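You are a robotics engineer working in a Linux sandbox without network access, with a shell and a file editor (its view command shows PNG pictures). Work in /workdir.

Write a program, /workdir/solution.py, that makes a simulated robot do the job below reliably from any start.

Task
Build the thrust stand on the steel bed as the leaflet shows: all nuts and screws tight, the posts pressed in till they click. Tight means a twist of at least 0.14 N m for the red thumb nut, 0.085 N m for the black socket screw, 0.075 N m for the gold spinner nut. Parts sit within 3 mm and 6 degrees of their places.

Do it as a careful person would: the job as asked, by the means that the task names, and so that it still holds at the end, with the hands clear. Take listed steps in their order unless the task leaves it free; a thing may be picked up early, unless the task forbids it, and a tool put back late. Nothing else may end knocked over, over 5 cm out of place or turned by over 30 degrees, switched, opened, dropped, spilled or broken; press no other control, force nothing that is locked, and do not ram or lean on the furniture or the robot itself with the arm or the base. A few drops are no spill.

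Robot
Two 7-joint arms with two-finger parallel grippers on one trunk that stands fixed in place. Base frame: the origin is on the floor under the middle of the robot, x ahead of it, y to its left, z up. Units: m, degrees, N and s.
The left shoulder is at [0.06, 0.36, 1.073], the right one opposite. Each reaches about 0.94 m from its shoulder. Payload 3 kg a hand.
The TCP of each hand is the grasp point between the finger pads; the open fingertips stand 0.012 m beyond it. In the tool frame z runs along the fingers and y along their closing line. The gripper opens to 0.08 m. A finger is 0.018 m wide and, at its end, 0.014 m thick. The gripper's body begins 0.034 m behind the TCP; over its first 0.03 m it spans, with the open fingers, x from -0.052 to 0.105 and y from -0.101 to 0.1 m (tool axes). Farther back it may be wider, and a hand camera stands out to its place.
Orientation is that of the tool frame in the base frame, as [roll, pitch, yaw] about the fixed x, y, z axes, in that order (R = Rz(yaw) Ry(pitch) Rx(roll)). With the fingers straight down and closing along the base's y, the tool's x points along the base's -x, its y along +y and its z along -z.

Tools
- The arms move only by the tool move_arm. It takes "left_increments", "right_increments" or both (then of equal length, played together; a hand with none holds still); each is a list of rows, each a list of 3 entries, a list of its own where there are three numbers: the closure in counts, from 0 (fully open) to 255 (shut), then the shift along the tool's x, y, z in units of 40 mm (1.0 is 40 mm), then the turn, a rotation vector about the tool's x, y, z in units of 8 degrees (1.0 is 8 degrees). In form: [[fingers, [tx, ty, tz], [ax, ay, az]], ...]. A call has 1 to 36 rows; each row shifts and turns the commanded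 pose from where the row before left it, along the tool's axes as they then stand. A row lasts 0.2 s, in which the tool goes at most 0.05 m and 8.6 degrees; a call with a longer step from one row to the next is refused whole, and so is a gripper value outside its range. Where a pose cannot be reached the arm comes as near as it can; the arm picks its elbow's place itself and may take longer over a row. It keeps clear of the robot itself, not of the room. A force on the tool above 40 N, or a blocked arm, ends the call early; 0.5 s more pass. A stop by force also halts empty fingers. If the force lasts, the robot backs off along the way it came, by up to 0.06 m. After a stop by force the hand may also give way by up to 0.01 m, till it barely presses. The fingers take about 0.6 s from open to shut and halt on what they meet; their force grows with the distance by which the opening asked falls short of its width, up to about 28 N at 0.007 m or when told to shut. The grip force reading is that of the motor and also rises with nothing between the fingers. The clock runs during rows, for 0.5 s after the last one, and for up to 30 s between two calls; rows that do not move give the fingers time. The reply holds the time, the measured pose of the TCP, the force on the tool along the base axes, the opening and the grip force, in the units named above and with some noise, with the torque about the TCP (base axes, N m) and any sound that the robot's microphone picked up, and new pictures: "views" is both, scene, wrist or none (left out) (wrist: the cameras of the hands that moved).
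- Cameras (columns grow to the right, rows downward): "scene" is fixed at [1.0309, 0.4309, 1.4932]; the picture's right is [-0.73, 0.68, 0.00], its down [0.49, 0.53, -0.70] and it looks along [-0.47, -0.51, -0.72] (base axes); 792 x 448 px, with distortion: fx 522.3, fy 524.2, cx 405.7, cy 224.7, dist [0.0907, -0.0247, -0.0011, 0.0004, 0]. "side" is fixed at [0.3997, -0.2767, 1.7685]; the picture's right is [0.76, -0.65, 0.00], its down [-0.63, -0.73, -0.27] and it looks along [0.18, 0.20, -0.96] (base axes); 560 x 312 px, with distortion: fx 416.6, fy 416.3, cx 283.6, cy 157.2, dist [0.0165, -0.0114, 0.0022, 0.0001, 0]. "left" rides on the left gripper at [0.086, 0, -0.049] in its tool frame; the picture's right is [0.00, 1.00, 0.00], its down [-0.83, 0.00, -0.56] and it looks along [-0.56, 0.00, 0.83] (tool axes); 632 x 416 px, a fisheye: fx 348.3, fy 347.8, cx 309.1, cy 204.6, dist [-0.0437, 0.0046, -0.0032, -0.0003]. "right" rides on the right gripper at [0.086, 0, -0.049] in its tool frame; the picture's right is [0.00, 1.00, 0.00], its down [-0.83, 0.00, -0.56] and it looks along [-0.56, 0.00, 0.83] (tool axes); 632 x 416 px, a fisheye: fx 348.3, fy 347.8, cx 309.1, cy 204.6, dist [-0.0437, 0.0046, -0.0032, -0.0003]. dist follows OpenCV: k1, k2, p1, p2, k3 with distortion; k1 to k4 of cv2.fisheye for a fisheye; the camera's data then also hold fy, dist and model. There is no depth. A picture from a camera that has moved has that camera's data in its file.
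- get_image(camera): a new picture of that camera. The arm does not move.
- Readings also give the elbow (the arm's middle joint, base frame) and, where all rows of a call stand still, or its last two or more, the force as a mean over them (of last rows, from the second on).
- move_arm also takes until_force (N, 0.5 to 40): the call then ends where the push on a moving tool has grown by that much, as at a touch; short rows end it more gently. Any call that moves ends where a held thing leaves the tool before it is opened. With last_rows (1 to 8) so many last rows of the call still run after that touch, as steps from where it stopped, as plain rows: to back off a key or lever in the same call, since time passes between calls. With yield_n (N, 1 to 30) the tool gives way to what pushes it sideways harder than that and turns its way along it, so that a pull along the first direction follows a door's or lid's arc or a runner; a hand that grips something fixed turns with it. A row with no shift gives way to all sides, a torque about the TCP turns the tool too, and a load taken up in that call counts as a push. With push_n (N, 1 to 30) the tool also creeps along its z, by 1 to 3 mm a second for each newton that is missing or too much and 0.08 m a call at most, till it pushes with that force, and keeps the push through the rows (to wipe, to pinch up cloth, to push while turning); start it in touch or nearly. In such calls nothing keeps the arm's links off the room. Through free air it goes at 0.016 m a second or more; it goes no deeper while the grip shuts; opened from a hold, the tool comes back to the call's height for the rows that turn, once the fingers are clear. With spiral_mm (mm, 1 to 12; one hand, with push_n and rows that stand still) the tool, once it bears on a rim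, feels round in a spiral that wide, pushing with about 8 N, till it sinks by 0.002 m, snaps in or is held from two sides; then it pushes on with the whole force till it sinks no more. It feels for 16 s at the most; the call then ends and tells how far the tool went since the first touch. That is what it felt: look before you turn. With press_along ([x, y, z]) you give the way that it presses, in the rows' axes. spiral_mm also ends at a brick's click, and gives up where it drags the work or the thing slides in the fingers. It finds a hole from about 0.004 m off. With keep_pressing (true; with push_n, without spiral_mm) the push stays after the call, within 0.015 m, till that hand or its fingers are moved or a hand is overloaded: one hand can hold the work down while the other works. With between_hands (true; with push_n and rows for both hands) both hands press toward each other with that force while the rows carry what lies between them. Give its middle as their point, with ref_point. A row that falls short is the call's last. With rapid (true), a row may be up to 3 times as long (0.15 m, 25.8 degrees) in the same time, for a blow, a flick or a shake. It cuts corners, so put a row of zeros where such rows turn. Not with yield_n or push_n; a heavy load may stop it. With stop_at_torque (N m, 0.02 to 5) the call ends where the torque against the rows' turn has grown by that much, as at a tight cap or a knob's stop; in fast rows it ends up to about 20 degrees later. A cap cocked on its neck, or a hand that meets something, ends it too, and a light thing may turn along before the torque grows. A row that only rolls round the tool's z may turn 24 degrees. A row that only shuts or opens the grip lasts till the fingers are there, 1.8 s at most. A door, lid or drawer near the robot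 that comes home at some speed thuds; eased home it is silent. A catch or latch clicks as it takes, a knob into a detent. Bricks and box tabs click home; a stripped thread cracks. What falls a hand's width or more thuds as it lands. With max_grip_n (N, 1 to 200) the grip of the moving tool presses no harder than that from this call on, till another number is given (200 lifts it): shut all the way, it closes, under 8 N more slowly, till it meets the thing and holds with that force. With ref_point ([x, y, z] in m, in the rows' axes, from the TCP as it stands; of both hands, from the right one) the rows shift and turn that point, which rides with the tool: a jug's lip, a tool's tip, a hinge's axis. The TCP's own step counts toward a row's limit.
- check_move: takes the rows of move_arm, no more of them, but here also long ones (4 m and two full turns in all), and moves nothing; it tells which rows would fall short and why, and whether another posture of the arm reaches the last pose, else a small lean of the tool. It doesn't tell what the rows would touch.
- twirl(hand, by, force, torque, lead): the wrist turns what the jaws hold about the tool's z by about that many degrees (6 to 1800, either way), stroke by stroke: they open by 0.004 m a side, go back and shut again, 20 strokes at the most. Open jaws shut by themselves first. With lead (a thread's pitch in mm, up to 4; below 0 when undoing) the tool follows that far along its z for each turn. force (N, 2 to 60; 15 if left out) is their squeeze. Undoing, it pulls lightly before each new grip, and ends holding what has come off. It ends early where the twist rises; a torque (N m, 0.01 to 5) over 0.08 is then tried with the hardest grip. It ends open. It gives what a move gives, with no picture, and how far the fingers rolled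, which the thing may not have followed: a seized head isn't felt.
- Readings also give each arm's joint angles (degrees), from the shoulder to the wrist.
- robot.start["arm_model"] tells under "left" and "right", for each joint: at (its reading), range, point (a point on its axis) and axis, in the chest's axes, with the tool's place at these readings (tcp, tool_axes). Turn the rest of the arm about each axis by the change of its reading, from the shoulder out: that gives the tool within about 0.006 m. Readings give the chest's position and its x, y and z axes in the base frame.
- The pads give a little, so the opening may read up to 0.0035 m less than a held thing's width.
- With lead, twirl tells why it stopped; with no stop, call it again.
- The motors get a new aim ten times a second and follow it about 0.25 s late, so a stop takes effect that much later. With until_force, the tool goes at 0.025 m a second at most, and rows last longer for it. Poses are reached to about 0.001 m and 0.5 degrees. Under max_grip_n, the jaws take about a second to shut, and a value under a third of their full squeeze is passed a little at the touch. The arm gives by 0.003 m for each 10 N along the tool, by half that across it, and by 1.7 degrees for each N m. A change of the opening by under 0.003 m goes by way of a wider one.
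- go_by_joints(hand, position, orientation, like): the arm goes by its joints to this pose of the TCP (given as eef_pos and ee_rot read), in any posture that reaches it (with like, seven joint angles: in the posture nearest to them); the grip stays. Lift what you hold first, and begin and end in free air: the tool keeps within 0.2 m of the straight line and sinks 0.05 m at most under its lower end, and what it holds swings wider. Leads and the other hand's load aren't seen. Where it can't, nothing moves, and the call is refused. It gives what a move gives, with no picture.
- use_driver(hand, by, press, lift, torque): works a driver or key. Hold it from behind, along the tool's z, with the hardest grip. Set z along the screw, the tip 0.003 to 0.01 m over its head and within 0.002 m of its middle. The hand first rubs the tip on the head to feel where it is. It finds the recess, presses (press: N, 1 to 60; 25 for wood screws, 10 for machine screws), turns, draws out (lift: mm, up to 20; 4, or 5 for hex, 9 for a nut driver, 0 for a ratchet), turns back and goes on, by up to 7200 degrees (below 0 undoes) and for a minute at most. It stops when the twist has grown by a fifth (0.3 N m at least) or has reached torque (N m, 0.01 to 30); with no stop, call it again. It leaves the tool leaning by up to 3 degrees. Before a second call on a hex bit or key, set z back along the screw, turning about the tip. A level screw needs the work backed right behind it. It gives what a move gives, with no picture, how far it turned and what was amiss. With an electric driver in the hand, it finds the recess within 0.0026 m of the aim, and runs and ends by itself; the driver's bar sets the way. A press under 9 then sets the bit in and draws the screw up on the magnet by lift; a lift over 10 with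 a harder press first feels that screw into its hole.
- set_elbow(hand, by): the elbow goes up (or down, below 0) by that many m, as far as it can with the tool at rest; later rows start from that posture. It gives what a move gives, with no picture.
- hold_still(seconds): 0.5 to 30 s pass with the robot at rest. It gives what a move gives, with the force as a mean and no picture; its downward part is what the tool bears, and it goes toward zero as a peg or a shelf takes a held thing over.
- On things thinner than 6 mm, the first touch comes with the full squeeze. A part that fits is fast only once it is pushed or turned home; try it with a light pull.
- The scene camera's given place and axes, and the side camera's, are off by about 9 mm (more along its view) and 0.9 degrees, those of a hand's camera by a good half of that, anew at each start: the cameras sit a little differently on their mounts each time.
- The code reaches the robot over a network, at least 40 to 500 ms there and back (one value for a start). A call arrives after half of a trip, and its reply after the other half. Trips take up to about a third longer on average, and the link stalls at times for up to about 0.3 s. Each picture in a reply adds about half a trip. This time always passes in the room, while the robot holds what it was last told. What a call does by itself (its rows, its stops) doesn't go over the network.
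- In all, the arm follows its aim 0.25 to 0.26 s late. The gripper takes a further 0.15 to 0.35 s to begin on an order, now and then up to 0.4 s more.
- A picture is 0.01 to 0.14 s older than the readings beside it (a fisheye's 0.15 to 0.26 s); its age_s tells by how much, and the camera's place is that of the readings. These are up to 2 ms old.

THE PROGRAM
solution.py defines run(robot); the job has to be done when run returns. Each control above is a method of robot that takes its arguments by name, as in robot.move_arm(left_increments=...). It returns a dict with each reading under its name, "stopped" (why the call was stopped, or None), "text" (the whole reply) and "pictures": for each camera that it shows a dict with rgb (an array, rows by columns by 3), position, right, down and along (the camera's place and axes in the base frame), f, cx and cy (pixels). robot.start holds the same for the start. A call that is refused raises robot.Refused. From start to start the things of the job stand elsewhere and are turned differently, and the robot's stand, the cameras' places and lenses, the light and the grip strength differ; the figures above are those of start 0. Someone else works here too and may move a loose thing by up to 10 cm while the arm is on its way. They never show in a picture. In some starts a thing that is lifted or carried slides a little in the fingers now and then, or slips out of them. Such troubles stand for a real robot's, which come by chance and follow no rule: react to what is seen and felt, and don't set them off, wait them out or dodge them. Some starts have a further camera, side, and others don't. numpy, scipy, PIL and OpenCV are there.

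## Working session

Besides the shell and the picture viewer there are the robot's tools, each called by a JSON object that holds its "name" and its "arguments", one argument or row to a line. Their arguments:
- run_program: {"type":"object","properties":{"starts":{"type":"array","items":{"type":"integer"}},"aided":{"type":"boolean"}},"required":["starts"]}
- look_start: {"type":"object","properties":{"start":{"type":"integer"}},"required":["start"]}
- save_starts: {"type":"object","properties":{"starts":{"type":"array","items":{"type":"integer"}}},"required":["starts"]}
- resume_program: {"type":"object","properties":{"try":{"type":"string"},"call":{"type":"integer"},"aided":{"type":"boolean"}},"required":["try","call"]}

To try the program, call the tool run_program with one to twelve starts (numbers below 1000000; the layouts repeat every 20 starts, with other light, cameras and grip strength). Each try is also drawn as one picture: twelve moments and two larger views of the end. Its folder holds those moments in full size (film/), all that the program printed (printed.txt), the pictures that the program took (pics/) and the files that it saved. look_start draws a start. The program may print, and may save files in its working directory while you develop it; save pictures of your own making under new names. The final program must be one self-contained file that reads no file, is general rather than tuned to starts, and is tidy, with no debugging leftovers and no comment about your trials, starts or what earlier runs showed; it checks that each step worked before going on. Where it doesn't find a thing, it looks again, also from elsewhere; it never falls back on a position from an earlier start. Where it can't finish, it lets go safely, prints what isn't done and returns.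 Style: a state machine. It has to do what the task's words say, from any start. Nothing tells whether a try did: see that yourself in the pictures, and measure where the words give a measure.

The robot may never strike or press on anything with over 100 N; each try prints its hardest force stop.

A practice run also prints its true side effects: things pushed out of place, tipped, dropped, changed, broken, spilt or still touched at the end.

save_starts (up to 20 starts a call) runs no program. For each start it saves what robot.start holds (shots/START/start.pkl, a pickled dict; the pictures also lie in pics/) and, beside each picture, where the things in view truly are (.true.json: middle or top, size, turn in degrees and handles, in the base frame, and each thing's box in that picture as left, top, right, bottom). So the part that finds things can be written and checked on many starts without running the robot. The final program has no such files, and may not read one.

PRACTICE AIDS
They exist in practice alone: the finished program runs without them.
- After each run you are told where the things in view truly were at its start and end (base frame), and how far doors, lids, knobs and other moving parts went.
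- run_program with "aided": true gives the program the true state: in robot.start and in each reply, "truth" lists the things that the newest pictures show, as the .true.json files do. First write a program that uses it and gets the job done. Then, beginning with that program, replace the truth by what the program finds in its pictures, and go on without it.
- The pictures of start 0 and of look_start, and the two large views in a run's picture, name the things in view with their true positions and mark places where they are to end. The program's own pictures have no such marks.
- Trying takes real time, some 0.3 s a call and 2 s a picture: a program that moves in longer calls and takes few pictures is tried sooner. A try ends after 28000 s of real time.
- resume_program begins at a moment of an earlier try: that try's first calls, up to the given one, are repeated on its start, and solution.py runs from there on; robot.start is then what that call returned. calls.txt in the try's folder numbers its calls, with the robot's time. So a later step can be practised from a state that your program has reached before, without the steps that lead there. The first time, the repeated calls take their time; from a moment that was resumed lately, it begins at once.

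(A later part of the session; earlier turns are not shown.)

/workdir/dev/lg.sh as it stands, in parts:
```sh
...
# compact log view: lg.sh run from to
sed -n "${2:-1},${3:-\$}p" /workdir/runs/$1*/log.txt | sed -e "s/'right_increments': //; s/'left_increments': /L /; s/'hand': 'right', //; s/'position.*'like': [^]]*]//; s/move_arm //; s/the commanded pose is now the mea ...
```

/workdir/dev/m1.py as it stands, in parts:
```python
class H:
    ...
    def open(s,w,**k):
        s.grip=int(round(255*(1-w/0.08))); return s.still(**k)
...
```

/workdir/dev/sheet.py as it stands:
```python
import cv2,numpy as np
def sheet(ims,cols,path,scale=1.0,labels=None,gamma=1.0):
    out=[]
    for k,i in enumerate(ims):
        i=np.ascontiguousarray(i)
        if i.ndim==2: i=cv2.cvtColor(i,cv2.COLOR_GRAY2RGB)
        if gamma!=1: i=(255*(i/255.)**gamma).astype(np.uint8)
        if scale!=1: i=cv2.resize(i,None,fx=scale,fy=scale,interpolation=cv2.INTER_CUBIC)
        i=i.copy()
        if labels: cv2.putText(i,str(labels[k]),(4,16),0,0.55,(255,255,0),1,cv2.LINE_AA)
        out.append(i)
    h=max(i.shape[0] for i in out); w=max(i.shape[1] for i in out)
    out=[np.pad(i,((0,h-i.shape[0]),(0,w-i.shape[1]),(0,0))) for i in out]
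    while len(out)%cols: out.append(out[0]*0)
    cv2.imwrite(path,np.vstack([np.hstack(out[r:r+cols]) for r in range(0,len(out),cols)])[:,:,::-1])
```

```bash
cd /workdir/runs; for s in 11 31 51 71 91 111; do echo == $s; grep -E "STOP|sound|heard|left the|slid" 011_start$s/log.txt | grep -v "changed by as much as was asked\|twist at the wrist rose" | sed -e "s/'right_increments': //; s/ M\[[^]]*\]//; s/ r\[[^]]*\]//; s/move_arm //; s/'//g; s/, /,/g; s/stopped in row [0-9]* (right hand)//g" | cut -c1-230; done
```

```text
== 11
#44 [111] {4 rows g255,push_n: 8,spiral_mm: 4} t79.6 p[0.5371,-0.123,0.7768] F[0.3,-0.3,-1.6] w0.0240 gf33.9 STOP : it sank and bears again,or is held from two sides; the commanded pose is now the measured one the right tool went 
#167 [1071] {4 rows g255,push_n: 8,spiral_mm: 4} t547.0 p[0.5367,-0.1751,0.7935] F[0.2,0.6,0.7] w0.0318 gf33.8 STOP : it sank and bears again,or is held from two sides; the commanded pose is now the measured one the right tool wen
#196 [1178] {3 rows g184} t589.9 p[0.5168,-0.4226,0.8413] F[0.9,-1.2,4.6] w0.0221 gf0.1 STOP : the force on the tool passed its limit at 40 N (the readings are from after the stop); the commanded pose is now the measured one stops
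#198 [1181] {2 rows g184} t591.8 p[0.5198,-0.4227,0.8402] F[0.0,0.1,2.7] w0.0221 gf0.2 STOP : the force on the tool passed its limit at 42 N (the readings are from after the stop); the commanded pose is now the measured one stops 
#199 [1182] {2 rows g184} t592.7 p[0.5227,-0.4232,0.8395] F[1.9,0.2,3.0] w0.0221 gf0.1 STOP : the force on the tool passed its limit at 40 N (the readings are from after the stop); the commanded pose is now the measured one stops 
#200 [1183] {2 rows g184} t593.7 p[0.5245,-0.424,0.8369] F[0.4,-0.4,-1.0] w0.0221 gf0.1 STOP : the force on the tool passed its limit at 47 N (the readings are from after the stop); the commanded pose is now the measured one stops
#214 [1216] {4 rows g255,push_n: 8,spiral_mm: 3} t614.3 p[0.5374,-0.2009,0.8103] F[1.1,0.1,0.7] w0.0076 gf33.8 STOP : it sank and bears again,or is held from two sides; the commanded pose is now the measured one the right tool wen
#238 [1349] use_driver {hand: right,by: 3600,press: 10,lift: 5,torque: 0.13} t701.7 p[0.5391,-0.1513,0.9287] F[0.2,0.5,-0.1] w0.0257 gf34.3 STOP the bit has found no recess stops so far: 4,the hardest at 47 N | turned: 0.0 | stopp
#258 [1849] use_driver {hand: right,by: 3600,press: 10,lift: 5,torque: 0.13} t930.1 p[0.5372,-0.2001,0.9195] F[1.1,-1.1,1.2] w0.0256 gf34.1 STOP the twist has grown stops so far: 4,the hardest at 47 N | turned: 719.0 | stopped: th
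#294 [1942] {4 rows g255,push_n: 8,spiral_mm: 4} t995.9 p[0.5352,-0.1756,0.8224] F[0.4,0.6,1.0] w0.0132 gf34.1 STOP : it sank and bears again,or is held from two sides; the commanded pose is now the measured one the right tool wen
#307 [1954] {3 rows g159} t1008.5 p[0.6302,-0.3199,0.7686] F[0.1,0.2,-0.8] w0.0299 gf0.0 STOP : the force on the tool passed its limit at 40 N (the readings are from after the stop); the commanded pose is now the measured one stop
#317 [1969] twirl {hand: right,by: 1800,lead: 0.8,torque: 0.11,force: 28} t1022.0 p[0.5378,-0.1756,0.8372] F[-0.3,-1.0,-0.6] w0.0000 gf26.9 STOP the jaws are shut,and hold nothing stops so far: 5,the hardest at 47 N | fingers roll
#401 [2120] {3 rows g255} t1119.2 p[0.6049,-0.1355,0.8038] F[-6.8,-1.3,2.7] w0.0120 gf34.0  heard: snap | stops so far: 5,the hardest at 47 N
#435 [2192] {3 rows g255} t1158.5 p[0.4677,-0.1354,0.8039] F[-6.5,0.7,3.5] w0.0117 gf34.3  heard: snap | stops so far: 5,the hardest at 47 N
== 31
#16 [25] {1 rows g255} t21.2 p[0.5374,-0.0698,0.8177] F[0.5,-0.1,-0.2] w0.0003 gf17.6 STOP : the held thing left the tool; the commanded pose is now the measured one : the held thing left the tool; the commanded pose is now the me
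#21 [31] {2 rows g255,until_force: 3} t27.5 p[0.5383,-0.0696,0.7746] F[-0.2,0.1,0.6] w0.0003 gf0.0 STOP : the force on the tool passed its limit at 40 N (the readings are from after the stop); the commanded pose is now the measure
#23 [49] {1 rows g128} t37.9 p[0.5294,-0.0694,0.7745] F[-0.4,-0.8,0.4] w0.0370 gf0.1 STOP : the force on the tool passed its limit at 40 N (the readings are from after the stop); the commanded pose is now the measured one stops so
#185 [1235] {3 rows g184} t629.8 p[0.517,-0.4219,0.8414] F[0.0,-0.8,1.0] w0.0219 gf0.0 STOP : the force on the tool passed its limit at 40 N (the readings are from after the stop); the commanded pose is now the measured one stops 
#187 [1237] {2 rows g184} t631.8 p[0.522,-0.4228,0.84] F[0.2,0.0,4.6] w0.0219 gf0.1 STOP : the force on the tool passed its limit at 56 N (the readings are from after the stop); the commanded pose is now the measured one stops so 
#188 [1238] {2 rows g184} t632.9 p[0.5248,-0.4235,0.8389] F[-0.1,-0.2,0.7] w0.0219 gf0.1 STOP : the force on the tool passed its limit at 44 N (the readings are from after the stop); the commanded pose is now the measured one stop
#189 [1239] {2 rows g184} t633.9 p[0.5244,-0.4246,0.833] F[0.2,0.3,2.8] w0.0219 gf0.1 STOP : the force on the tool passed its limit at 40 N (the readings are from after the stop); the commanded pose is now the measured one stops s
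#190 [1240] {1 rows g184} t634.9 p[0.5259,-0.4245,0.8315] F[-0.7,0.0,-0.5] w0.0219 gf0.0 STOP : the force on the tool passed its limit at 40 N (the readings are from after the stop); the commanded pose is now the measured one stop
#226 [1402] use_driver {hand: right,by: 3600,press: 10,lift: 5,torque: 0.11} t740.8 p[0.5385,-0.1506,0.9282] F[0.4,0.1,0.4] w0.0261 gf22.1 STOP the bit has found no recess stops so far: 7,the hardest at 56 N | turned: 0.0 | stoppe
#237 [1570] use_driver {hand: right,by: 3600,press: 10,lift: 5,torque: 0.11} t814.8 p[0.534,-0.1975,0.8777] F[-0.5,-0.4,0.0] w0.0259 gf21.6 STOP the bit has found no recess stops so far: 7,the hardest at 56 N | turned: 0.0 | stopp
#274 [1657] {4 rows g255,push_n: 8,spiral_mm: 4} t883.2 p[0.5346,-0.1785,0.8368] F[1.2,-0.5,0.0] w0.0000 gf0.1 STOP : the force on the tool passed its limit at 40 N (the readings are from after the stop); the commanded pose is now
#287 [1671] {3 rows g159} t896.8 p[0.6303,-0.3199,0.769] F[-0.6,-0.1,0.6] w0.0300 gf0.0 STOP : the force on the tool passed its limit at 40 N (the readings are from after the stop); the commanded pose is now the measured one stops
#288 [1672] {1 rows g255} t898.1 p[0.632,-0.3199,0.7743] F[-0.1,0.5,3.4] w0.0001 gf17.2 STOP : the force on the tool passed its limit at 40 N (the readings are from after the stop); the commanded pose is now the measured one stops
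#296 [1688] twirl {hand: right,by: 1800,lead: 0.8,torque: 0.13,force: 60} t910.3 p[0.538,-0.1752,0.8364] F[-0.2,-0.5,-0.6] w0.0001 gf16.9 STOP the jaws are shut,and hold nothing stops so far: 10,the hardest at 56 N | fingers rolle
#331 [1758] {4 rows g255,push_n: 25,spiral_mm: 3} t963.0 p[0.5366,-0.254,0.8008] F[-0.8,0.2,-0.2] w0.0123 gf22.2 STOP : it sank and bears again,or is held from two sides; the commanded pose is now the measured one the right tool w
#349 [1784] {4 rows g255} t984.7 p[0.6057,-0.1361,0.8232] F[-5.3,-2.3,10.0] w0.0046 gf22.0  heard: snap | stops so far: 10,the hardest at 56 N
#356 [1813] {4 rows g255,push_n: 25,spiral_mm: 3} t995.0 p[0.6044,-0.1343,0.8185] F[-0.6,-0.4,1.6] w0.0053 gf21.9 STOP : it sank and bears again,or is held from two sides; the commanded pose is now the measured one the right tool 
#377 [1857] {4 rows g255,push_n: 25,spiral_mm: 3} t1024.0 p[0.4676,-0.1359,0.8007] F[-0.4,0.4,0.2] w0.0124 gf21.8 STOP : it sank and bears again,or is held from two sides; the commanded pose is now the measured one the right tool 
#405 [1905] {4 rows g255,push_n: 8,spiral_mm: 4} t1058.0 p[0.4771,-0.2091,0.8264] F[-0.4,0.2,1.4] w0.0051 gf22.3 STOP : it sank and bears again,or is held from two sides; the commanded pose is now the measured one the right tool w
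== 51
#20 [37] {4 rows g255,push_n: 8,spiral_mm: 4} t28.4 p[0.538,-0.0705,0.7663] F[-0.8,-0.5,-0.5] w0.0235 gf24.9 STOP : it sank and bears again,or is held from two sides; the commanded pose is now the measured one the right tool went 
#181 [1060] {4 rows g255,push_n: 8,spiral_mm: 3} t549.0 p[0.5374,-0.1463,0.8057] F[-0.2,0.7,0.2] w0.0089 gf25.2 STOP : it sank and bears again,or is held from two sides; the commanded pose is now the measured one the right tool we
#187 [1071] {3 rows g184} t563.1 p[0.5169,-0.4211,0.8415] F[-0.1,-0.3,3.2] w0.0218 gf0.1 STOP : the force on the tool passed its limit at 40 N (the readings are from after the stop); the commanded pose is now the measured one stop
#189 [1073] {2 rows g184} t564.9 p[0.5202,-0.4218,0.8407] F[1.0,-0.9,1.6] w0.0218 gf0.0 STOP : the force on the tool passed its limit at 43 N (the readings are from after the stop); the commanded pose is now the measured one stops
#190 [1075] {2 rows g184} t565.9 p[0.5238,-0.4223,0.8386] F[0.3,0.1,0.6] w0.0218 gf0.0 STOP : the force on the tool passed its limit at 45 N (the readings are from after the stop); the commanded pose is now the measured one stops 
#191 [1076] {2 rows g184} t566.8 p[0.5235,-0.4216,0.8329] F[0.2,0.1,3.2] w0.0218 gf0.2 STOP : the force on the tool passed its limit at 40 N (the readings are from after the stop); the commanded pose is now the measured one stops 
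#192 [1077] {1 rows g184} t567.8 p[0.5244,-0.4223,0.8308] F[0.3,-0.3,-0.2] w0.0218 gf0.1 STOP : the force on the tool passed its limit at 40 N (the readings are from after the stop); the commanded pose is now the measured one stop
#239 [1630] use_driver {hand: right,by: 3600,press: 10,lift: 5,torque: 0.15} t824.9 p[0.5386,-0.1503,0.9206] F[-0.3,-0.1,0.9] w0.0259 gf24.8 STOP the twist has grown stops so far: 5,the hardest at 45 N | turned: 417.0 | stopped: t
#251 [1882] use_driver {hand: right,by: 3600,press: 10,lift: 5,torque: 0.15} t924.8 p[0.5377,-0.2042,0.8928] F[-0.2,0.1,-0.7] w0.0258 gf25.5 STOP the bit has slid off the head stops so far: 5,the hardest at 45 N | turned: 37.0 | s
#262 [1902] {1 rows g112} t939.5 p[0.4585,-0.4279,0.8685] F[-0.1,1.1,-0.6] w0.0446 gf0.0  heard: thud,thud | stops so far: 5,the hardest at 45 N
#282 [1949] {4 rows g255,push_n: 8,spiral_mm: 4} t968.6 p[0.536,-0.1747,0.8249] F[-0.5,0.3,0.9] w0.0123 gf25.0 STOP : it sank and bears again,or is held from two sides; the commanded pose is now the measured one the right tool wen
#305 [2002] twirl {hand: right,by: 1800,lead: 0.8,torque: 0.1,force: 40} t1014.1 p[0.5374,-0.173,0.8386] F[0.3,-0.3,-0.5] w0.0001 gf19.6 STOP the grip shut on nothing stops so far: 5,the hardest at 45 N | fingers rolled: 210.0 | s
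#457 [2297] {4 rows g255,push_n: 8,spiral_mm: 4} t1193.2 p[0.4762,-0.2092,0.811] F[-0.2,-0.2,1.1] w0.0051 gf24.9 STOP : it sank and bears again,or is held from two sides; the commanded pose is now the measured one the right tool w
== 71
#182 [1076] {4 rows g255,push_n: 8,spiral_mm: 4} t741.9 p[0.5379,-0.1764,0.7946] F[-0.5,2.1,1.2] w0.0318 gf35.1 STOP : it sank and bears again,or is held from two sides; the commanded pose is now the measured one the right tool we
#208 [1187] {4 rows g255,push_n: 8,spiral_mm: 3} t782.0 p[0.5382,-0.1495,0.8047] F[2.9,0.2,-0.1] w0.0091 gf34.5 STOP : it sank and bears again,or is held from two sides; the commanded pose is now the measured one the right tool we
#214 [1202] {3 rows g184} t797.3 p[0.5178,-0.4243,0.8415] F[0.5,0.3,1.0] w0.0219 gf0.0 STOP : the force on the tool passed its limit at 40 N (the readings are from after the stop); the commanded pose is now the measured one stops 
#216 [1205] {2 rows g184} t799.6 p[0.5219,-0.4235,0.8402] F[0.4,0.1,2.1] w0.0219 gf0.0 STOP : the force on the tool passed its limit at 43 N (the readings are from after the stop); the commanded pose is now the measured one stops 
#217 [1206] {2 rows g184} t800.7 p[0.5241,-0.4232,0.8376] F[0.3,-0.9,-0.2] w0.0219 gf0.0 STOP : the force on the tool passed its limit at 53 N (the readings are from after the stop); the commanded pose is now the measured one stop
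#218 [1208] {2 rows g184} t801.9 p[0.5265,-0.4234,0.8297] F[1.1,1.3,-0.2] w0.0219 gf0.2 STOP : the force on the tool passed its limit at 52 N (the readings are from after the stop); the commanded pose is now the measured one stops
#260 [1555] use_driver {hand: right,by: 3600,press: 10,lift: 5,torque: 0.13} t1023.5 p[0.5371,-0.1496,0.9172] F[-0.8,0.4,0.1] w0.0255 gf34.1 STOP the twist has grown stops so far: 4,the hardest at 53 N | turned: 512.0 | stopped: t
#276 [1816] use_driver {hand: right,by: 3600,press: 10,lift: 5,torque: 0.13} t1185.8 p[0.5324,-0.2105,0.9085] F[0.3,-0.6,-0.4] w0.0250 gf32.1 STOP the bit has slid off the head stops so far: 4,the hardest at 53 N | turned: 365.0 |
#311 [1916] {4 rows g255,push_n: 8,spiral_mm: 4} t1256.8 p[0.5374,-0.1711,0.8219] F[0.7,-0.1,1.4] w0.0129 gf35.4 STOP : it sank and bears again,or is held from two sides; the commanded pose is now the measured one the right tool w
#324 [1932] {3 rows g159} t1273.1 p[0.6304,-0.319,0.771] F[-0.8,-0.1,-0.4] w0.0300 gf0.0 STOP : the force on the tool passed its limit at 40 N (the readings are from after the stop); the commanded pose is now the measured one stop
#337 [1952] twirl {hand: right,by: 1800,lead: 0.8,torque: 0.11,force: 20} t1290.2 p[0.538,-0.1751,0.8363] F[0.4,0.2,1.1] w0.0000 gf27.2 STOP the jaws are shut,and hold nothing stops so far: 5,the hardest at 53 N | fingers rolled: 
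#380 [2019] {4 rows g255,push_n: 25,spiral_mm: 3} t1346.3 p[0.5381,-0.254,0.8039] F[-0.9,-0.9,1.5] w0.0121 gf34.8 STOP : it sank and bears again,or is held from two sides; the commanded pose is now the measured one the right tool 
#406 [2084] {4 rows g255,push_n: 25,spiral_mm: 3} t1391.5 p[0.6056,-0.1363,0.8008] F[-1.4,-1.5,0.9] w0.0120 gf35.5 STOP : it sank and bears again,or is held from two sides; the commanded pose is now the measured one the right tool
#431 [2143] {4 rows g255,push_n: 25,spiral_mm: 3} t1429.8 p[0.4682,-0.1377,0.8018] F[0.6,-0.2,-0.1] w0.0116 gf35.0 STOP : it sank and bears again,or is held from two sides; the commanded pose is now the measured one the right tool
#459 [2200] {4 rows g255,push_n: 8,spiral_mm: 4} t1467.0 p[0.4763,-0.2096,0.8185] F[-0.4,-0.7,-1.0] w0.0048 gf33.9 STOP : it sank and bears again,or is held from two sides; the commanded pose is now the measured one the right tool
== 91
#44 [86] {4 rows g255,push_n: 8,spiral_mm: 4} t60.8 p[0.5378,-0.1205,0.7773] F[1.1,0.0,-2.3] w0.0239 gf34.7 STOP : it sank and bears again,or is held from two sides; the commanded pose is now the measured one the right tool went s
#166 [1242] {4 rows g255,push_n: 8,spiral_mm: 4} t629.9 p[0.5374,-0.1752,0.7935] F[-0.8,-0.1,0.5] w0.0319 gf34.9 STOP : it sank and bears again,or is held from two sides; the commanded pose is now the measured one the right tool w
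#197 [1288] {3 rows g184} t674.3 p[0.5174,-0.4222,0.8417] F[0.0,0.3,1.5] w0.0221 gf0.2 STOP : the force on the tool passed its limit at 40 N (the readings are from after the stop); the commanded pose is now the measured one stops 
#199 [1291] {2 rows g184} t676.1 p[0.5207,-0.4228,0.8396] F[0.1,-0.6,-0.5] w0.0221 gf0.1 STOP : the force on the tool passed its limit at 40 N (the readings are from after the stop); the commanded pose is now the measured one stop
#200 [1293] {2 rows g184} t677.1 p[0.524,-0.4246,0.8323] F[-0.2,0.3,-0.7] w0.0221 gf0.1 STOP : the force on the tool passed its limit at 56 N (the readings are from after the stop); the commanded pose is now the measured one stops
#238 [1466] use_driver {hand: right,by: 3600,press: 10,lift: 5,torque: 0.11} t780.6 p[0.5382,-0.1519,0.9253] F[0.3,-0.3,-0.7] w0.0258 gf34.8 STOP the bit has found no recess stops so far: 3,the hardest at 56 N | turned: 0.0 | stop
#258 [1868] use_driver {hand: right,by: 3600,press: 10,lift: 5,torque: 0.11} t979.5 p[0.5391,-0.1984,0.92] F[-0.8,0.7,3.4] w0.0254 gf35.1 STOP the twist has grown stops so far: 3,the hardest at 56 N | turned: 5.0 | stopped: the tw
#293 [1959] {4 rows g255,push_n: 8,spiral_mm: 4} t1044.3 p[0.5386,-0.1754,0.8227] F[-1.4,-0.5,0.3] w0.0131 gf35.0 STOP : it sank and bears again,or is held from two sides; the commanded pose is now the measured one the right tool 
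#303 [1974] {3 rows g159} t1056.3 p[0.6297,-0.3203,0.7628] F[0.0,1.0,0.1] w0.0299 gf0.1 STOP : the force on the tool passed its limit at 40 N (the readings are from after the stop); the commanded pose is now the measured one stops
#313 [2073] twirl {hand: right,by: 1800,lead: 0.8,torque: 0.13,force: 28} t1117.4 p[0.5385,-0.1745,0.8563] F[-0.5,-0.9,1.5] w0.0000 gf27.4 STOP the force on the tool passed its limit at 40 N (the readings are from after the stop);
#392 [2241] {3 rows g255} t1209.2 p[0.6059,-0.1353,0.8041] F[-2.6,-0.7,6.6] w0.0118 gf35.1  heard: snap | stops so far: 5,the hardest at 56 N
#425 [2306] {3 rows g255} t1246.2 p[0.4692,-0.1356,0.8038] F[-3.0,-3.5,3.1] w0.0121 gf34.4  heard: snap | stops so far: 5,the hardest at 56 N
== 111
#44 [88] {4 rows g255,push_n: 8,spiral_mm: 4} t65.9 p[0.5373,-0.1224,0.7775] F[1.6,1.0,-2.6] w0.0239 gf41.3 STOP : it sank and bears again,or is held from two sides; the commanded pose is now the measured one the right tool went s
#163 [1116] {4 rows g255,push_n: 8,spiral_mm: 4} t547.5 p[0.537,-0.175,0.7941] F[-1.0,0.5,-1.3] w0.0318 gf41.3 STOP : it sank and bears again,or is held from two sides; the commanded pose is now the measured one the right tool wen
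#191 [1162] {3 rows g184} t592.3 p[0.5179,-0.4217,0.8418] F[0.2,-0.3,1.9] w0.0224 gf0.0 STOP : the force on the tool passed its limit at 40 N (the readings are from after the stop); the commanded pose is now the measured one stops
#193 [1165] {2 rows g184} t594.4 p[0.5217,-0.4221,0.8392] F[-0.2,0.0,0.1] w0.0224 gf0.0 STOP : the force on the tool passed its limit at 43 N (the readings are from after the stop); the commanded pose is now the measured one stops
#232 [1330] use_driver {hand: right,by: 3600,press: 10,lift: 5,torque: 0.15} t706.1 p[0.5383,-0.1508,0.9276] F[-1.0,1.3,0.7] w0.0260 gf40.6 STOP the bit has found no recess stops so far: 2,the hardest at 43 N | turned: 0.0 | stopp
#252 [1821] use_driver {hand: right,by: 3600,press: 10,lift: 5,torque: 0.15} t947.4 p[0.5386,-0.2004,0.9198] F[0.7,1.1,0.0] w0.0255 gf40.6 STOP the twist has grown stops so far: 2,the hardest at 43 N | turned: 284.0 | stopped: the
#356 [2334] {4 rows g255,push_n: 25,spiral_mm: 3} t1252.9 p[0.5358,-0.2573,0.8105] F[-0.5,-0.7,2.7] w0.0119 gf40.8 STOP : it sank and bears again,or is held from two sides; the commanded pose is now the measured one the right tool
#381 [2388] {4 rows g255,push_n: 25,spiral_mm: 3} t1284.2 p[0.6054,-0.1353,0.8037] F[1.0,0.0,-1.5] w0.0119 gf41.4 STOP : it sank and bears again,or is held from two sides; the commanded pose is now the measured one the right tool 
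#409 [2443] {4 rows g255,push_n: 25,spiral_mm: 3} t1320.2 p[0.4684,-0.1342,0.8036] F[0.1,-0.5,-0.8] w0.0122 gf40.7 STOP : it sank and bears again,or is held from two sides; the commanded pose is now the measured one the right tool
#436 [2502] {4 rows g255,push_n: 8,spiral_mm: 4} t1355.9 p[0.4781,-0.2094,0.8232] F[-0.5,0.4,1.8] w0.0048 gf41.2 STOP : it sank and bears again,or is held from two sides; the commanded pose is now the measured one the right tool w
```

```bash
cd /workdir/runs; f(){ sed 's/array//g; s/  */ /g; s/truth //; s/stopped in row [0-9]* (right hand)//; s/; the commanded.*//' | grep -v "^hop\|servo\|^ at"; }; echo 71; head -22 011_start71/out.txt | f | cut -c1-110; echo 31;  head -16 011_start31/out.txt | f| cut -c1-110; echo 91; awk '/pink prop/{p=1} p' 011_start91/out.txt | f | grep -v "^probe\|0.44, 0" | cut -c1-100 | head -90
```

```text
71
 brass spacer block [0.396, -0.057, 0.746] -111.0 0 [0.74, 0.752]
 gripped 0.0001 (([ 0.5, -1.1, -0.5]), ([-0.1, -0.2, 0. ]))
 brass spacer block [0.337, -0.024, 0.746] -96.0 0 [0.74, 0.752]
 brass spacer block [0.337, -0.024, 0.746] -96.0 0 [0.74, 0.752]
touch (([ 1. , 0.4, -3. ]), ([ 0. , -0.1, 0.1])) [0.3 0.4 0.2]
 brass spacer block [0.337, -0.024, 0.746] -96.0 0 [0.74, 0.752]
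 load cell [0.33, -0.17, 0.753] 81.0 0 [0.74, 0.767]
 gripped 0.0242 (([-0.1, -0.4, -2.2]), ([0.1, 0.1, 0. ]))
 load cell [0.33, -0.17, 0.815] 81.0 0 [0.802, 0.828]
 load cell [0.538, -0.122, 0.817] -90.0 0 [0.804, 0.831]
touch (([-0.4, 0.5, -2.6]), ([-0.1, -0. , -0. ])) [ 0.1 -0.7 -2. ]
31
 brass spacer block [0.396, -0.057, 0.746] -111.0 0 [0.74, 0.752]
 gripped 0.0238 (([-1.3, 0.4, 0.2]), ([-0.1, 0.1, -0.1]))
 brass spacer block [0.395, -0.056, 0.806] -111.0 0 [0.8, 0.812]
 brass spacer block [0.538, -0.069, 0.756] -91.0 0 [0.75, 0.762]
touch (([ 0.4, -0.2, 8.6]), ([ 0.1, 0.1, -0.1])) [-0.2 0.1 0.6]
spiral (([-8.3, 0.3, 8.3]), ([ 0.1, -0.1, 0.4])) [-0.8 2.3 7.2] None
 brass spacer block [0.538, -0.07, 0.756] -90.0 0 [0.75, 0.762]
 load cell [0.33, -0.17, 0.753] 81.0 0 [0.74, 0.767]
91
 pink propeller [0.578, -0.377, 0.757] -78.0 0 [0.753, 0.762]
 gripped 0.0131 (([-0.1, -0.7, -0.2]), ([-0. , 0.1, -0.1]))
 pink propeller [0.578, -0.377, 0.817] -78.0 0 [0.813, 0.822]
 pink propeller [0.538, -0.174, 0.837] -90.0 0 [0.833, 0.842]
touch (([ 0.3, 0. , 11.9]), ([ 0.3, -0.1, 0.2])) [-0.4 -0.2 -1. ]
spiral (([ 0.7, -0.5, -0.8]), ([-0.1, 0.5, 0.2])) [-1.4 -0.5 0.3] : it sank and bears again, or is h
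 pink propeller [0.538, -0.175, 0.814] -90.0 0 [0.81, 0.819]
 gold spinner nut [0.63, -0.32, 0.751] 87.0 0 [0.74, 0.762]
 gripped 0.0143 (([-0.3, -0.3, 5.8]), ([-0. , -1. , -0.1]))
 gold spinner nut [0.63, -0.319, 0.811] 87.0 0 [0.8, 0.822]
 gold spinner nut [0.538, -0.174, 0.842] 86.0 1 [0.83, 0.853]
(([ 0.4, -0.4, 9.4]), ([ 0.1, -0. , -0.2])) [-0.5 0. -0.3]
twirl [ 0.6 0.4 19.3] [-0.5 -0.9 1.5] 0.0 the force on the tool passed its limit at 40 N (the readin
 gold spinner nut [0.538, -0.175, 0.833] 107.0 0 [0.822, 0.844]
 pink propeller [0.539, -0.175, 0.814] -90.0 0 [0.81, 0.819]
 gold spinner nut [0.538, -0.175, 0.833] 107.0 0 [0.822, 0.844]
 gold spinner nut [0.538, -0.175, 0.833] 107.0 0 [0.822, 0.844]
 pink propeller [0.539, -0.175, 0.814] -90.0 0 [0.81, 0.819]
 gripped 0.0122 (([ 0.4, -0.5, 0.1]), ([0.1, 0.1, 0. ]))
 guard post [0.538, -0.254, 0.796] -180.0 1 [0.758, 0.834]
touch (([ 0.4, 0.3, 12.7]), ([0.2, 0.1, 0.1])) [0.6 1. 0.2]
press [ 0.3 0.3 11.7] [-0.2 -0.3 2.2]
press [-0.5 0.3 10.8] [1.3 2. 4.3]
press [0.3 0.7 9.7] [-0.3 0.6 4. ]
press [0.5 0.8 8.9] [0.8 1.7 6.1]
press [0.4 0.8 8. ] [-0.6 0.7 6.4]
press [0.9 0.8 7.6] [-0.2 2.1 7.7]
press [0.6 1.2 6.9] [ 0.3 1.6 10.3]
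press [1. 1.5 5.8] [-0.6 0.8 13.1]
press [1.1 1.6 5.5] [-0.5 1.2 15.2]
press [1.3 1.5 5.5] [-1.4 -0.2 18.2]
 guard post [0.54, -0.252, 0.788] -180.0 1 [0.75, 0.826]
 guard post [0.538, -0.254, 0.782] 180.0 0 [0.744, 0.819]
 guard post [0.538, -0.254, 0.782] 180.0 0 [0.744, 0.819]
 gripped 0.0118 (([-0.1, 0.1, 0. ]), ([-0.1, 0.1, 0.1]))
 guard post [0.538, -0.254, 0.782] 180.0 0 [0.744, 0.819]
 guard post [0.538, -0.254, 0.782] 180.0 0 [0.744, 0.819]
 guard post [0.607, -0.135, 0.797] -90.0 0 [0.759, 0.835]
touch (([0.4, 0.1, 3.3]), ([-0.1, 0.1, 0.1])) [-0.5 -0.1 -0.8]
press [0.2 0.3 2.4] [-0.4 -0.1 -0.9]
press [0.4 0. 0.7] [ 0.6 0.2 -0.2]
press [ 0.3 0.3 -0.7] [ 0.7 -0.3 0.2]
press [ 0.3 0.3 -1. ] [-0.4 -0.8 2.5]
press [-0.4 0.1 -1.9] [-2.6 -0.7 6.6]
press [-0.4 0.1 -1.9] [-2.7 -0.5 6.1]
press [-0.3 0.2 -1.9] [-7. -3.1 12.4]
press [-0.4 0.1 -1.9] [-5.3 -2. 14.2]
press [-0.3 0.1 -1.9] [-8.9 -2.4 18.9]
press [-0.3 0.2 -2. ] [-10.1 -2. 20.1]
 guard post [0.538, -0.254, 0.782] 180.0 0 [0.744, 0.819]
 guard post [0.606, -0.135, 0.78] -90.0 0 [0.743, 0.818]
 guard post [0.538, -0.254, 0.782] 180.0 0 [0.744, 0.819]
 guard post [0.606, -0.135, 0.78] -90.0 0 [0.743, 0.818]
 guard post [0.538, -0.254, 0.782] 180.0 0 [0.744, 0.819]
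 guard post [0.606, -0.135, 0.78] -90.0 0 [0.743, 0.818]
 gripped 0.0122 (([-0.5, -0.2, 0. ]), ([-0. , -0. , 0.1]))
 guard post [0.538, -0.254, 0.782] 180.0 0 [0.744, 0.819]
 guard post [0.606, -0.135, 0.78] -90.0 0 [0.743, 0.818]
 guard post [0.538, -0.254, 0.782] 180.0 0 [0.744, 0.819]
 guard post [0.606, -0.135, 0.78] -90.0 0 [0.743, 0.818]
 guard post [0.47, -0.135, 0.796] -90.0 0 [0.759, 0.834]
touch (([-0.2, 0.3, 3.3]), ([-0. , -0. , 0.1])) [-0.3 0.1 0.1]
press [-0.1 0.4 1.9] [-0.8 0.1 -0.4]
press [0.1 0.2 0.5] [-0.1 -0.2 -0.2]
press [ 0. 0.2 -1. ] [-0.5 0.3 -1.5]
press [-0.3 -0.2 -2.2] [-3. -3.5 3.1]
press [-0.3 -0.3 -2.2] [-3.3 -3.6 5.7]
press [-0.3 -0.2 -2.2] [-5.9 -3.4 11.4]
press [-0.3 -0.2 -2.2] [-6.1 -3.2 13.9]
press [-0.2 -0.2 -2.2] [-7.9 -5.7 19.5]
press [-0.2 -0.1 -2.6] [-7.7 -5.6 19.2]
press [ 0. 0.3 -3.7] [-8.6 -4.9 19.7]
 guard post [0.538, -0.254, 0.782] 180.0 0 [0.744, 0.819]
 guard post [0.606, -0.135, 0.78] -90.0 0 [0.743, 0.818]
 guard post [0.469, -0.136, 0.78] -90.0 1 [0.743, 0.818]
 guard post [0.538, -0.254, 0.782] 180.0 0 [0.744, 0.819]
 guard post [0.606, -0.135, 0.78] -90.0 0 [0.743, 0.818]
 guard post [0.469, -0.136, 0.78] -90.0 0 [0.743, 0.818]
 guard ring [0.573, 0.118, 0.748] 16.0 0 [0.74, 0.756]
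 gripped 0.0046 (([-0.3, 0. , -0.5]), ([-0. , 0.1, -0.1]))
 guard ring [0.573, 0.118, 0.808] 17.0 0 [0.8, 0.816]
 guard ring [0.543, -0.172, 0.837] 31.0 0 [0.829, 0.845]
touch (([ 0.3, -0.1, -2.4]), ([-0.1, -0.2, 0. ])) [-0.3 -1. -0.2]
 guard ring [0.543, -0.172, 0.814] 31.0 0 [0.806, 0.822]
```

```bash
cd /workdir/dev; cat > e6.py <<'EOF'
import pickle,numpy as np
np.set_printoptions(precision=1,suppress=True)
for s in (11,31,51,71,91,111):
    L=pickle.load(open('../runs/011_start%d/log.pkl'%s,'rb')); prev=None; out=[]
    for l in L:
        if l['cam']!='right' or not l['tag']: continue
        name,_,what=l['tag'].rpartition(' ')
        if what not in('held','over') or l['w']<0.002: continue
        c=[t for t in l['truth'] if name in t['name']]
        if not c: continue
        T=np.linalg.inv(l['pose']); t=min(c,key=lambda t:np.linalg.norm(np.array(t['centre'])-l['pose'][:3,3]))
        p=(T[:3,:3]@t['centre']+T[:3,3])*1e3
        if what=='held': prev=(name,p,t['tilt'])
        elif prev and prev[0]==name and (np.linalg.norm(p-prev[1])>1.5 or t['tilt']>1 or prev[2]>1): out.append('%s %s t%d -> %s t%d'%(name,prev[1],prev[2],p,t['tilt']))
    print(s,*out,sep='\n   ')
EOF
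python3 e6.py; cd ../runs; grep -h "spiral_mm: 3\|'spiral_mm': 3" 011_start111/log.txt 011_start71/log.txt | grep "25" | sed 's/.*the right tool went/went/' | cut -c1-200;  grep -h "use_driver" 011_start91/log.txt | sed 's/.*\] use_driver [^}]*}//; s/stops so far[^|]*|//' | cut -c1-300; grep -h twirl 011_start111/log.txt | tail -3 | sed 's/.*gf//' | cut -c1-200
```

```text
11
   screw [-2.2 -0.2 18. ] t1 -> [-2.  -0.2 17.8] t4
   driver [ 0.  -0.5 56.7] t2 -> [-0.6 -0.  56.3] t2
   driver [ 0.  -0.5 56.7] t2 -> [ 0.1  0.5 56.3] t2
   driver [ 0.  -0.5 56.7] t2 -> [ 0.5  1.  55.6] t1
31
   thumb [-0.5  0.   8.9] t2 -> [-0.2 -0.1  8.9] t2
   driver [ 0.  -0.2 56.2] t2 -> [-0.1 -0.5 56. ] t2
   driver [ 0.  -0.2 56.2] t2 -> [ 0.2 -0.1 56.1] t1
   driver [ 0.  -0.2 56.2] t2 -> [ 6.   0.9 55.4] t4
   post [-0.5 -0.6 45.5] t1 -> [ 1.5  0.8 38.4] t1
51
   screw [-2.8  0.3 14.2] t3 -> [-2.7 -0.1 13.6] t2
   driver [-1.2  0.6 57.2] t2 -> [-1.3 -0.2 57.6] t2
   driver [-1.2  0.6 57.2] t2 -> [ 0.8  0.7 56.6] t1
   driver [-1.2  0.6 57.2] t2 -> [11.2 -0.7 58.3] t10
   propeller [-1.3 -0.2 10.7] t5 -> [-1.4 -0.4 10.6] t5
71
   thumb [ 3.  -0.5 16.3] t2 -> [ 1.4  0.2 15.4] t11
   screw [-2.8  0.1 16.4] t1 -> [-2.   0.5 16.9] t3
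   driver [ 1.   0.8 54.9] t2 -> [ 0.8  0.1 55. ] t2
   driver [ 1.   0.8 54.9] t2 -> [ 1.   0.6 54.2] t2
   driver [ 1.   0.8 54.9] t2 -> [ 2.6  0.5 54.1] t0
91
   screw [-3.5 -0.4 14.3] t2 -> [-3.6  0.  14.4] t2
   driver [ 0.2  0.7 56.4] t2 -> [-0.2  0.2 56. ] t2
   driver [ 0.2  0.7 56.4] t2 -> [ 0.8  0.2 56.6] t2
   driver [ 0.2  0.7 56.4] t2 -> [ 0.6 -0.1 56.3] t2
111
   screw [-2.6  0.8 13.8] t1 -> [-2.3  0.4 13.8] t2
   driver [-0.6  0.3 56.7] t2 -> [-1.3  0.1 56.6] t2
   driver [-0.6  0.3 56.7] t2 -> [-0.3  0.1 56.8] t2
   driver [-0.6  0.3 56.7] t2 -> [-0.1  0.4 56.1] t1
went since the first touch: [-0.0015, -0.0036, -0.012] | stops so far: 2, the hardest at 43 N | stopped in row 4 (right hand): it sank and bears again, or is held from two sides; the commanded pose is
went since the first touch: [-0.0009, -0.0007, -0.0055] | heard: snap | stops so far: 2, the hardest at 43 N | stopped in row 4 (right hand): it sank and bears again, or is held from two sides; the co
went since the first touch: [-0.0009, 0.0007, -0.0009] | heard: snap | stops so far: 2, the hardest at 43 N | stopped in row 4 (right hand): it sank and bears again, or is held from two sides; the com
went since the first touch: [0.0006, 0.0, 0.0] | stopped in row 4 (right hand): it sank and bears again, or is held from two sides; the commanded pose is now the measured one
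went since the first touch: [0.0002, -0.0001, -0.001] | heard: snap | stops so far: 5, the hardest at 53 N | stopped in row 4 (right hand): it sank and bears again, or is held from two sides; the comm
went since the first touch: [0.0, 0.0002, -0.0028] | stops so far: 5, the hardest at 53 N | stopped in row 4 (right hand): it sank and bears again, or is held from two sides; the commanded pose is now
went since the first touch: [-0.0013, -0.003, -0.0093] | stops so far: 5, the hardest at 53 N | stopped in row 4 (right hand): it sank and bears again, or is held from two sides; the commanded pose is
 t780.6 p[0.5382, -0.1519, 0.9253] r[-180.0, -0.4, -65.3] F[0.3, -0.3, -0.7] M[0.06, -0.04, -0.03] w0.0258 gf34.8 STOP the bit has found no recess  turned: 0.0 | stopped: the bit has found no recess
 t848.3 p[0.5386, -0.1996, 0.9298] r[-179.5, -1.5, 117.7] F[-1.1, -0.4, -1.1] M[0.02, 0.02, -0.02] w0.0255 gf35.3   turned: 555.0
 t911.7 p[0.5364, -0.198, 0.9275] r[-179.9, -1.0, 115.9] F[1.1, -0.3, -1.4] M[-0.01, 0.02, -0.04] w0.0255 gf34.9   turned: 805.0
 t960.9 p[0.5372, -0.1991, 0.9263] r[-179.4, -1.4, 117.8] F[0.7, -0.1, -0.8] M[0.01, -0.01, -0.01] w0.0254 gf34.8   turned: 504.0
 t979.5 p[0.5391, -0.1984, 0.92] r[179.8, -1.2, -86.8] F[-0.8, 0.7, 3.4] M[-0.15, 0.18, -0.03] w0.0254 gf35.1 STOP the twist has grown  turned: 5.0 | stopped: the twist has grown
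0.0  stops so far: 2, the hardest at 43 N | fingers rolled: 1110.0 | strokes: 7
0.0  stops so far: 2, the hardest at 43 N | fingers rolled: 900.0 | strokes: 6
0.0 STOP the twist at the wrist rose to the torque asked for stops so far: 2, the hardest at 43 N | fingers rolled: 2.0 | strokes: 2 | stopped: the twist at the wrist rose to the torque asked for
```

```bash
cd /workdir/dev; python3 -c "
import pickle,numpy as np
from sheet import sheet
L=[l for l in pickle.load(open('../runs/011_start91/log.pkl','rb')) if l['cam']=='right' and l['tag']]
want=['block held','block over','cell over','thumb over','motor held','motor over','screw held','screw over','driver over','propeller over','spinner over','post over','guard ring held','guard ring over','end']
S=[[l for l in L if l['tag']==w][0] for w in want]+[L[-2]]
sheet([l['pic']['rgb'] for l in S],4,'../v/a.png',scale=0.78,labels=[l['tag'] for l in S])
"
```

```text
(no output)
```

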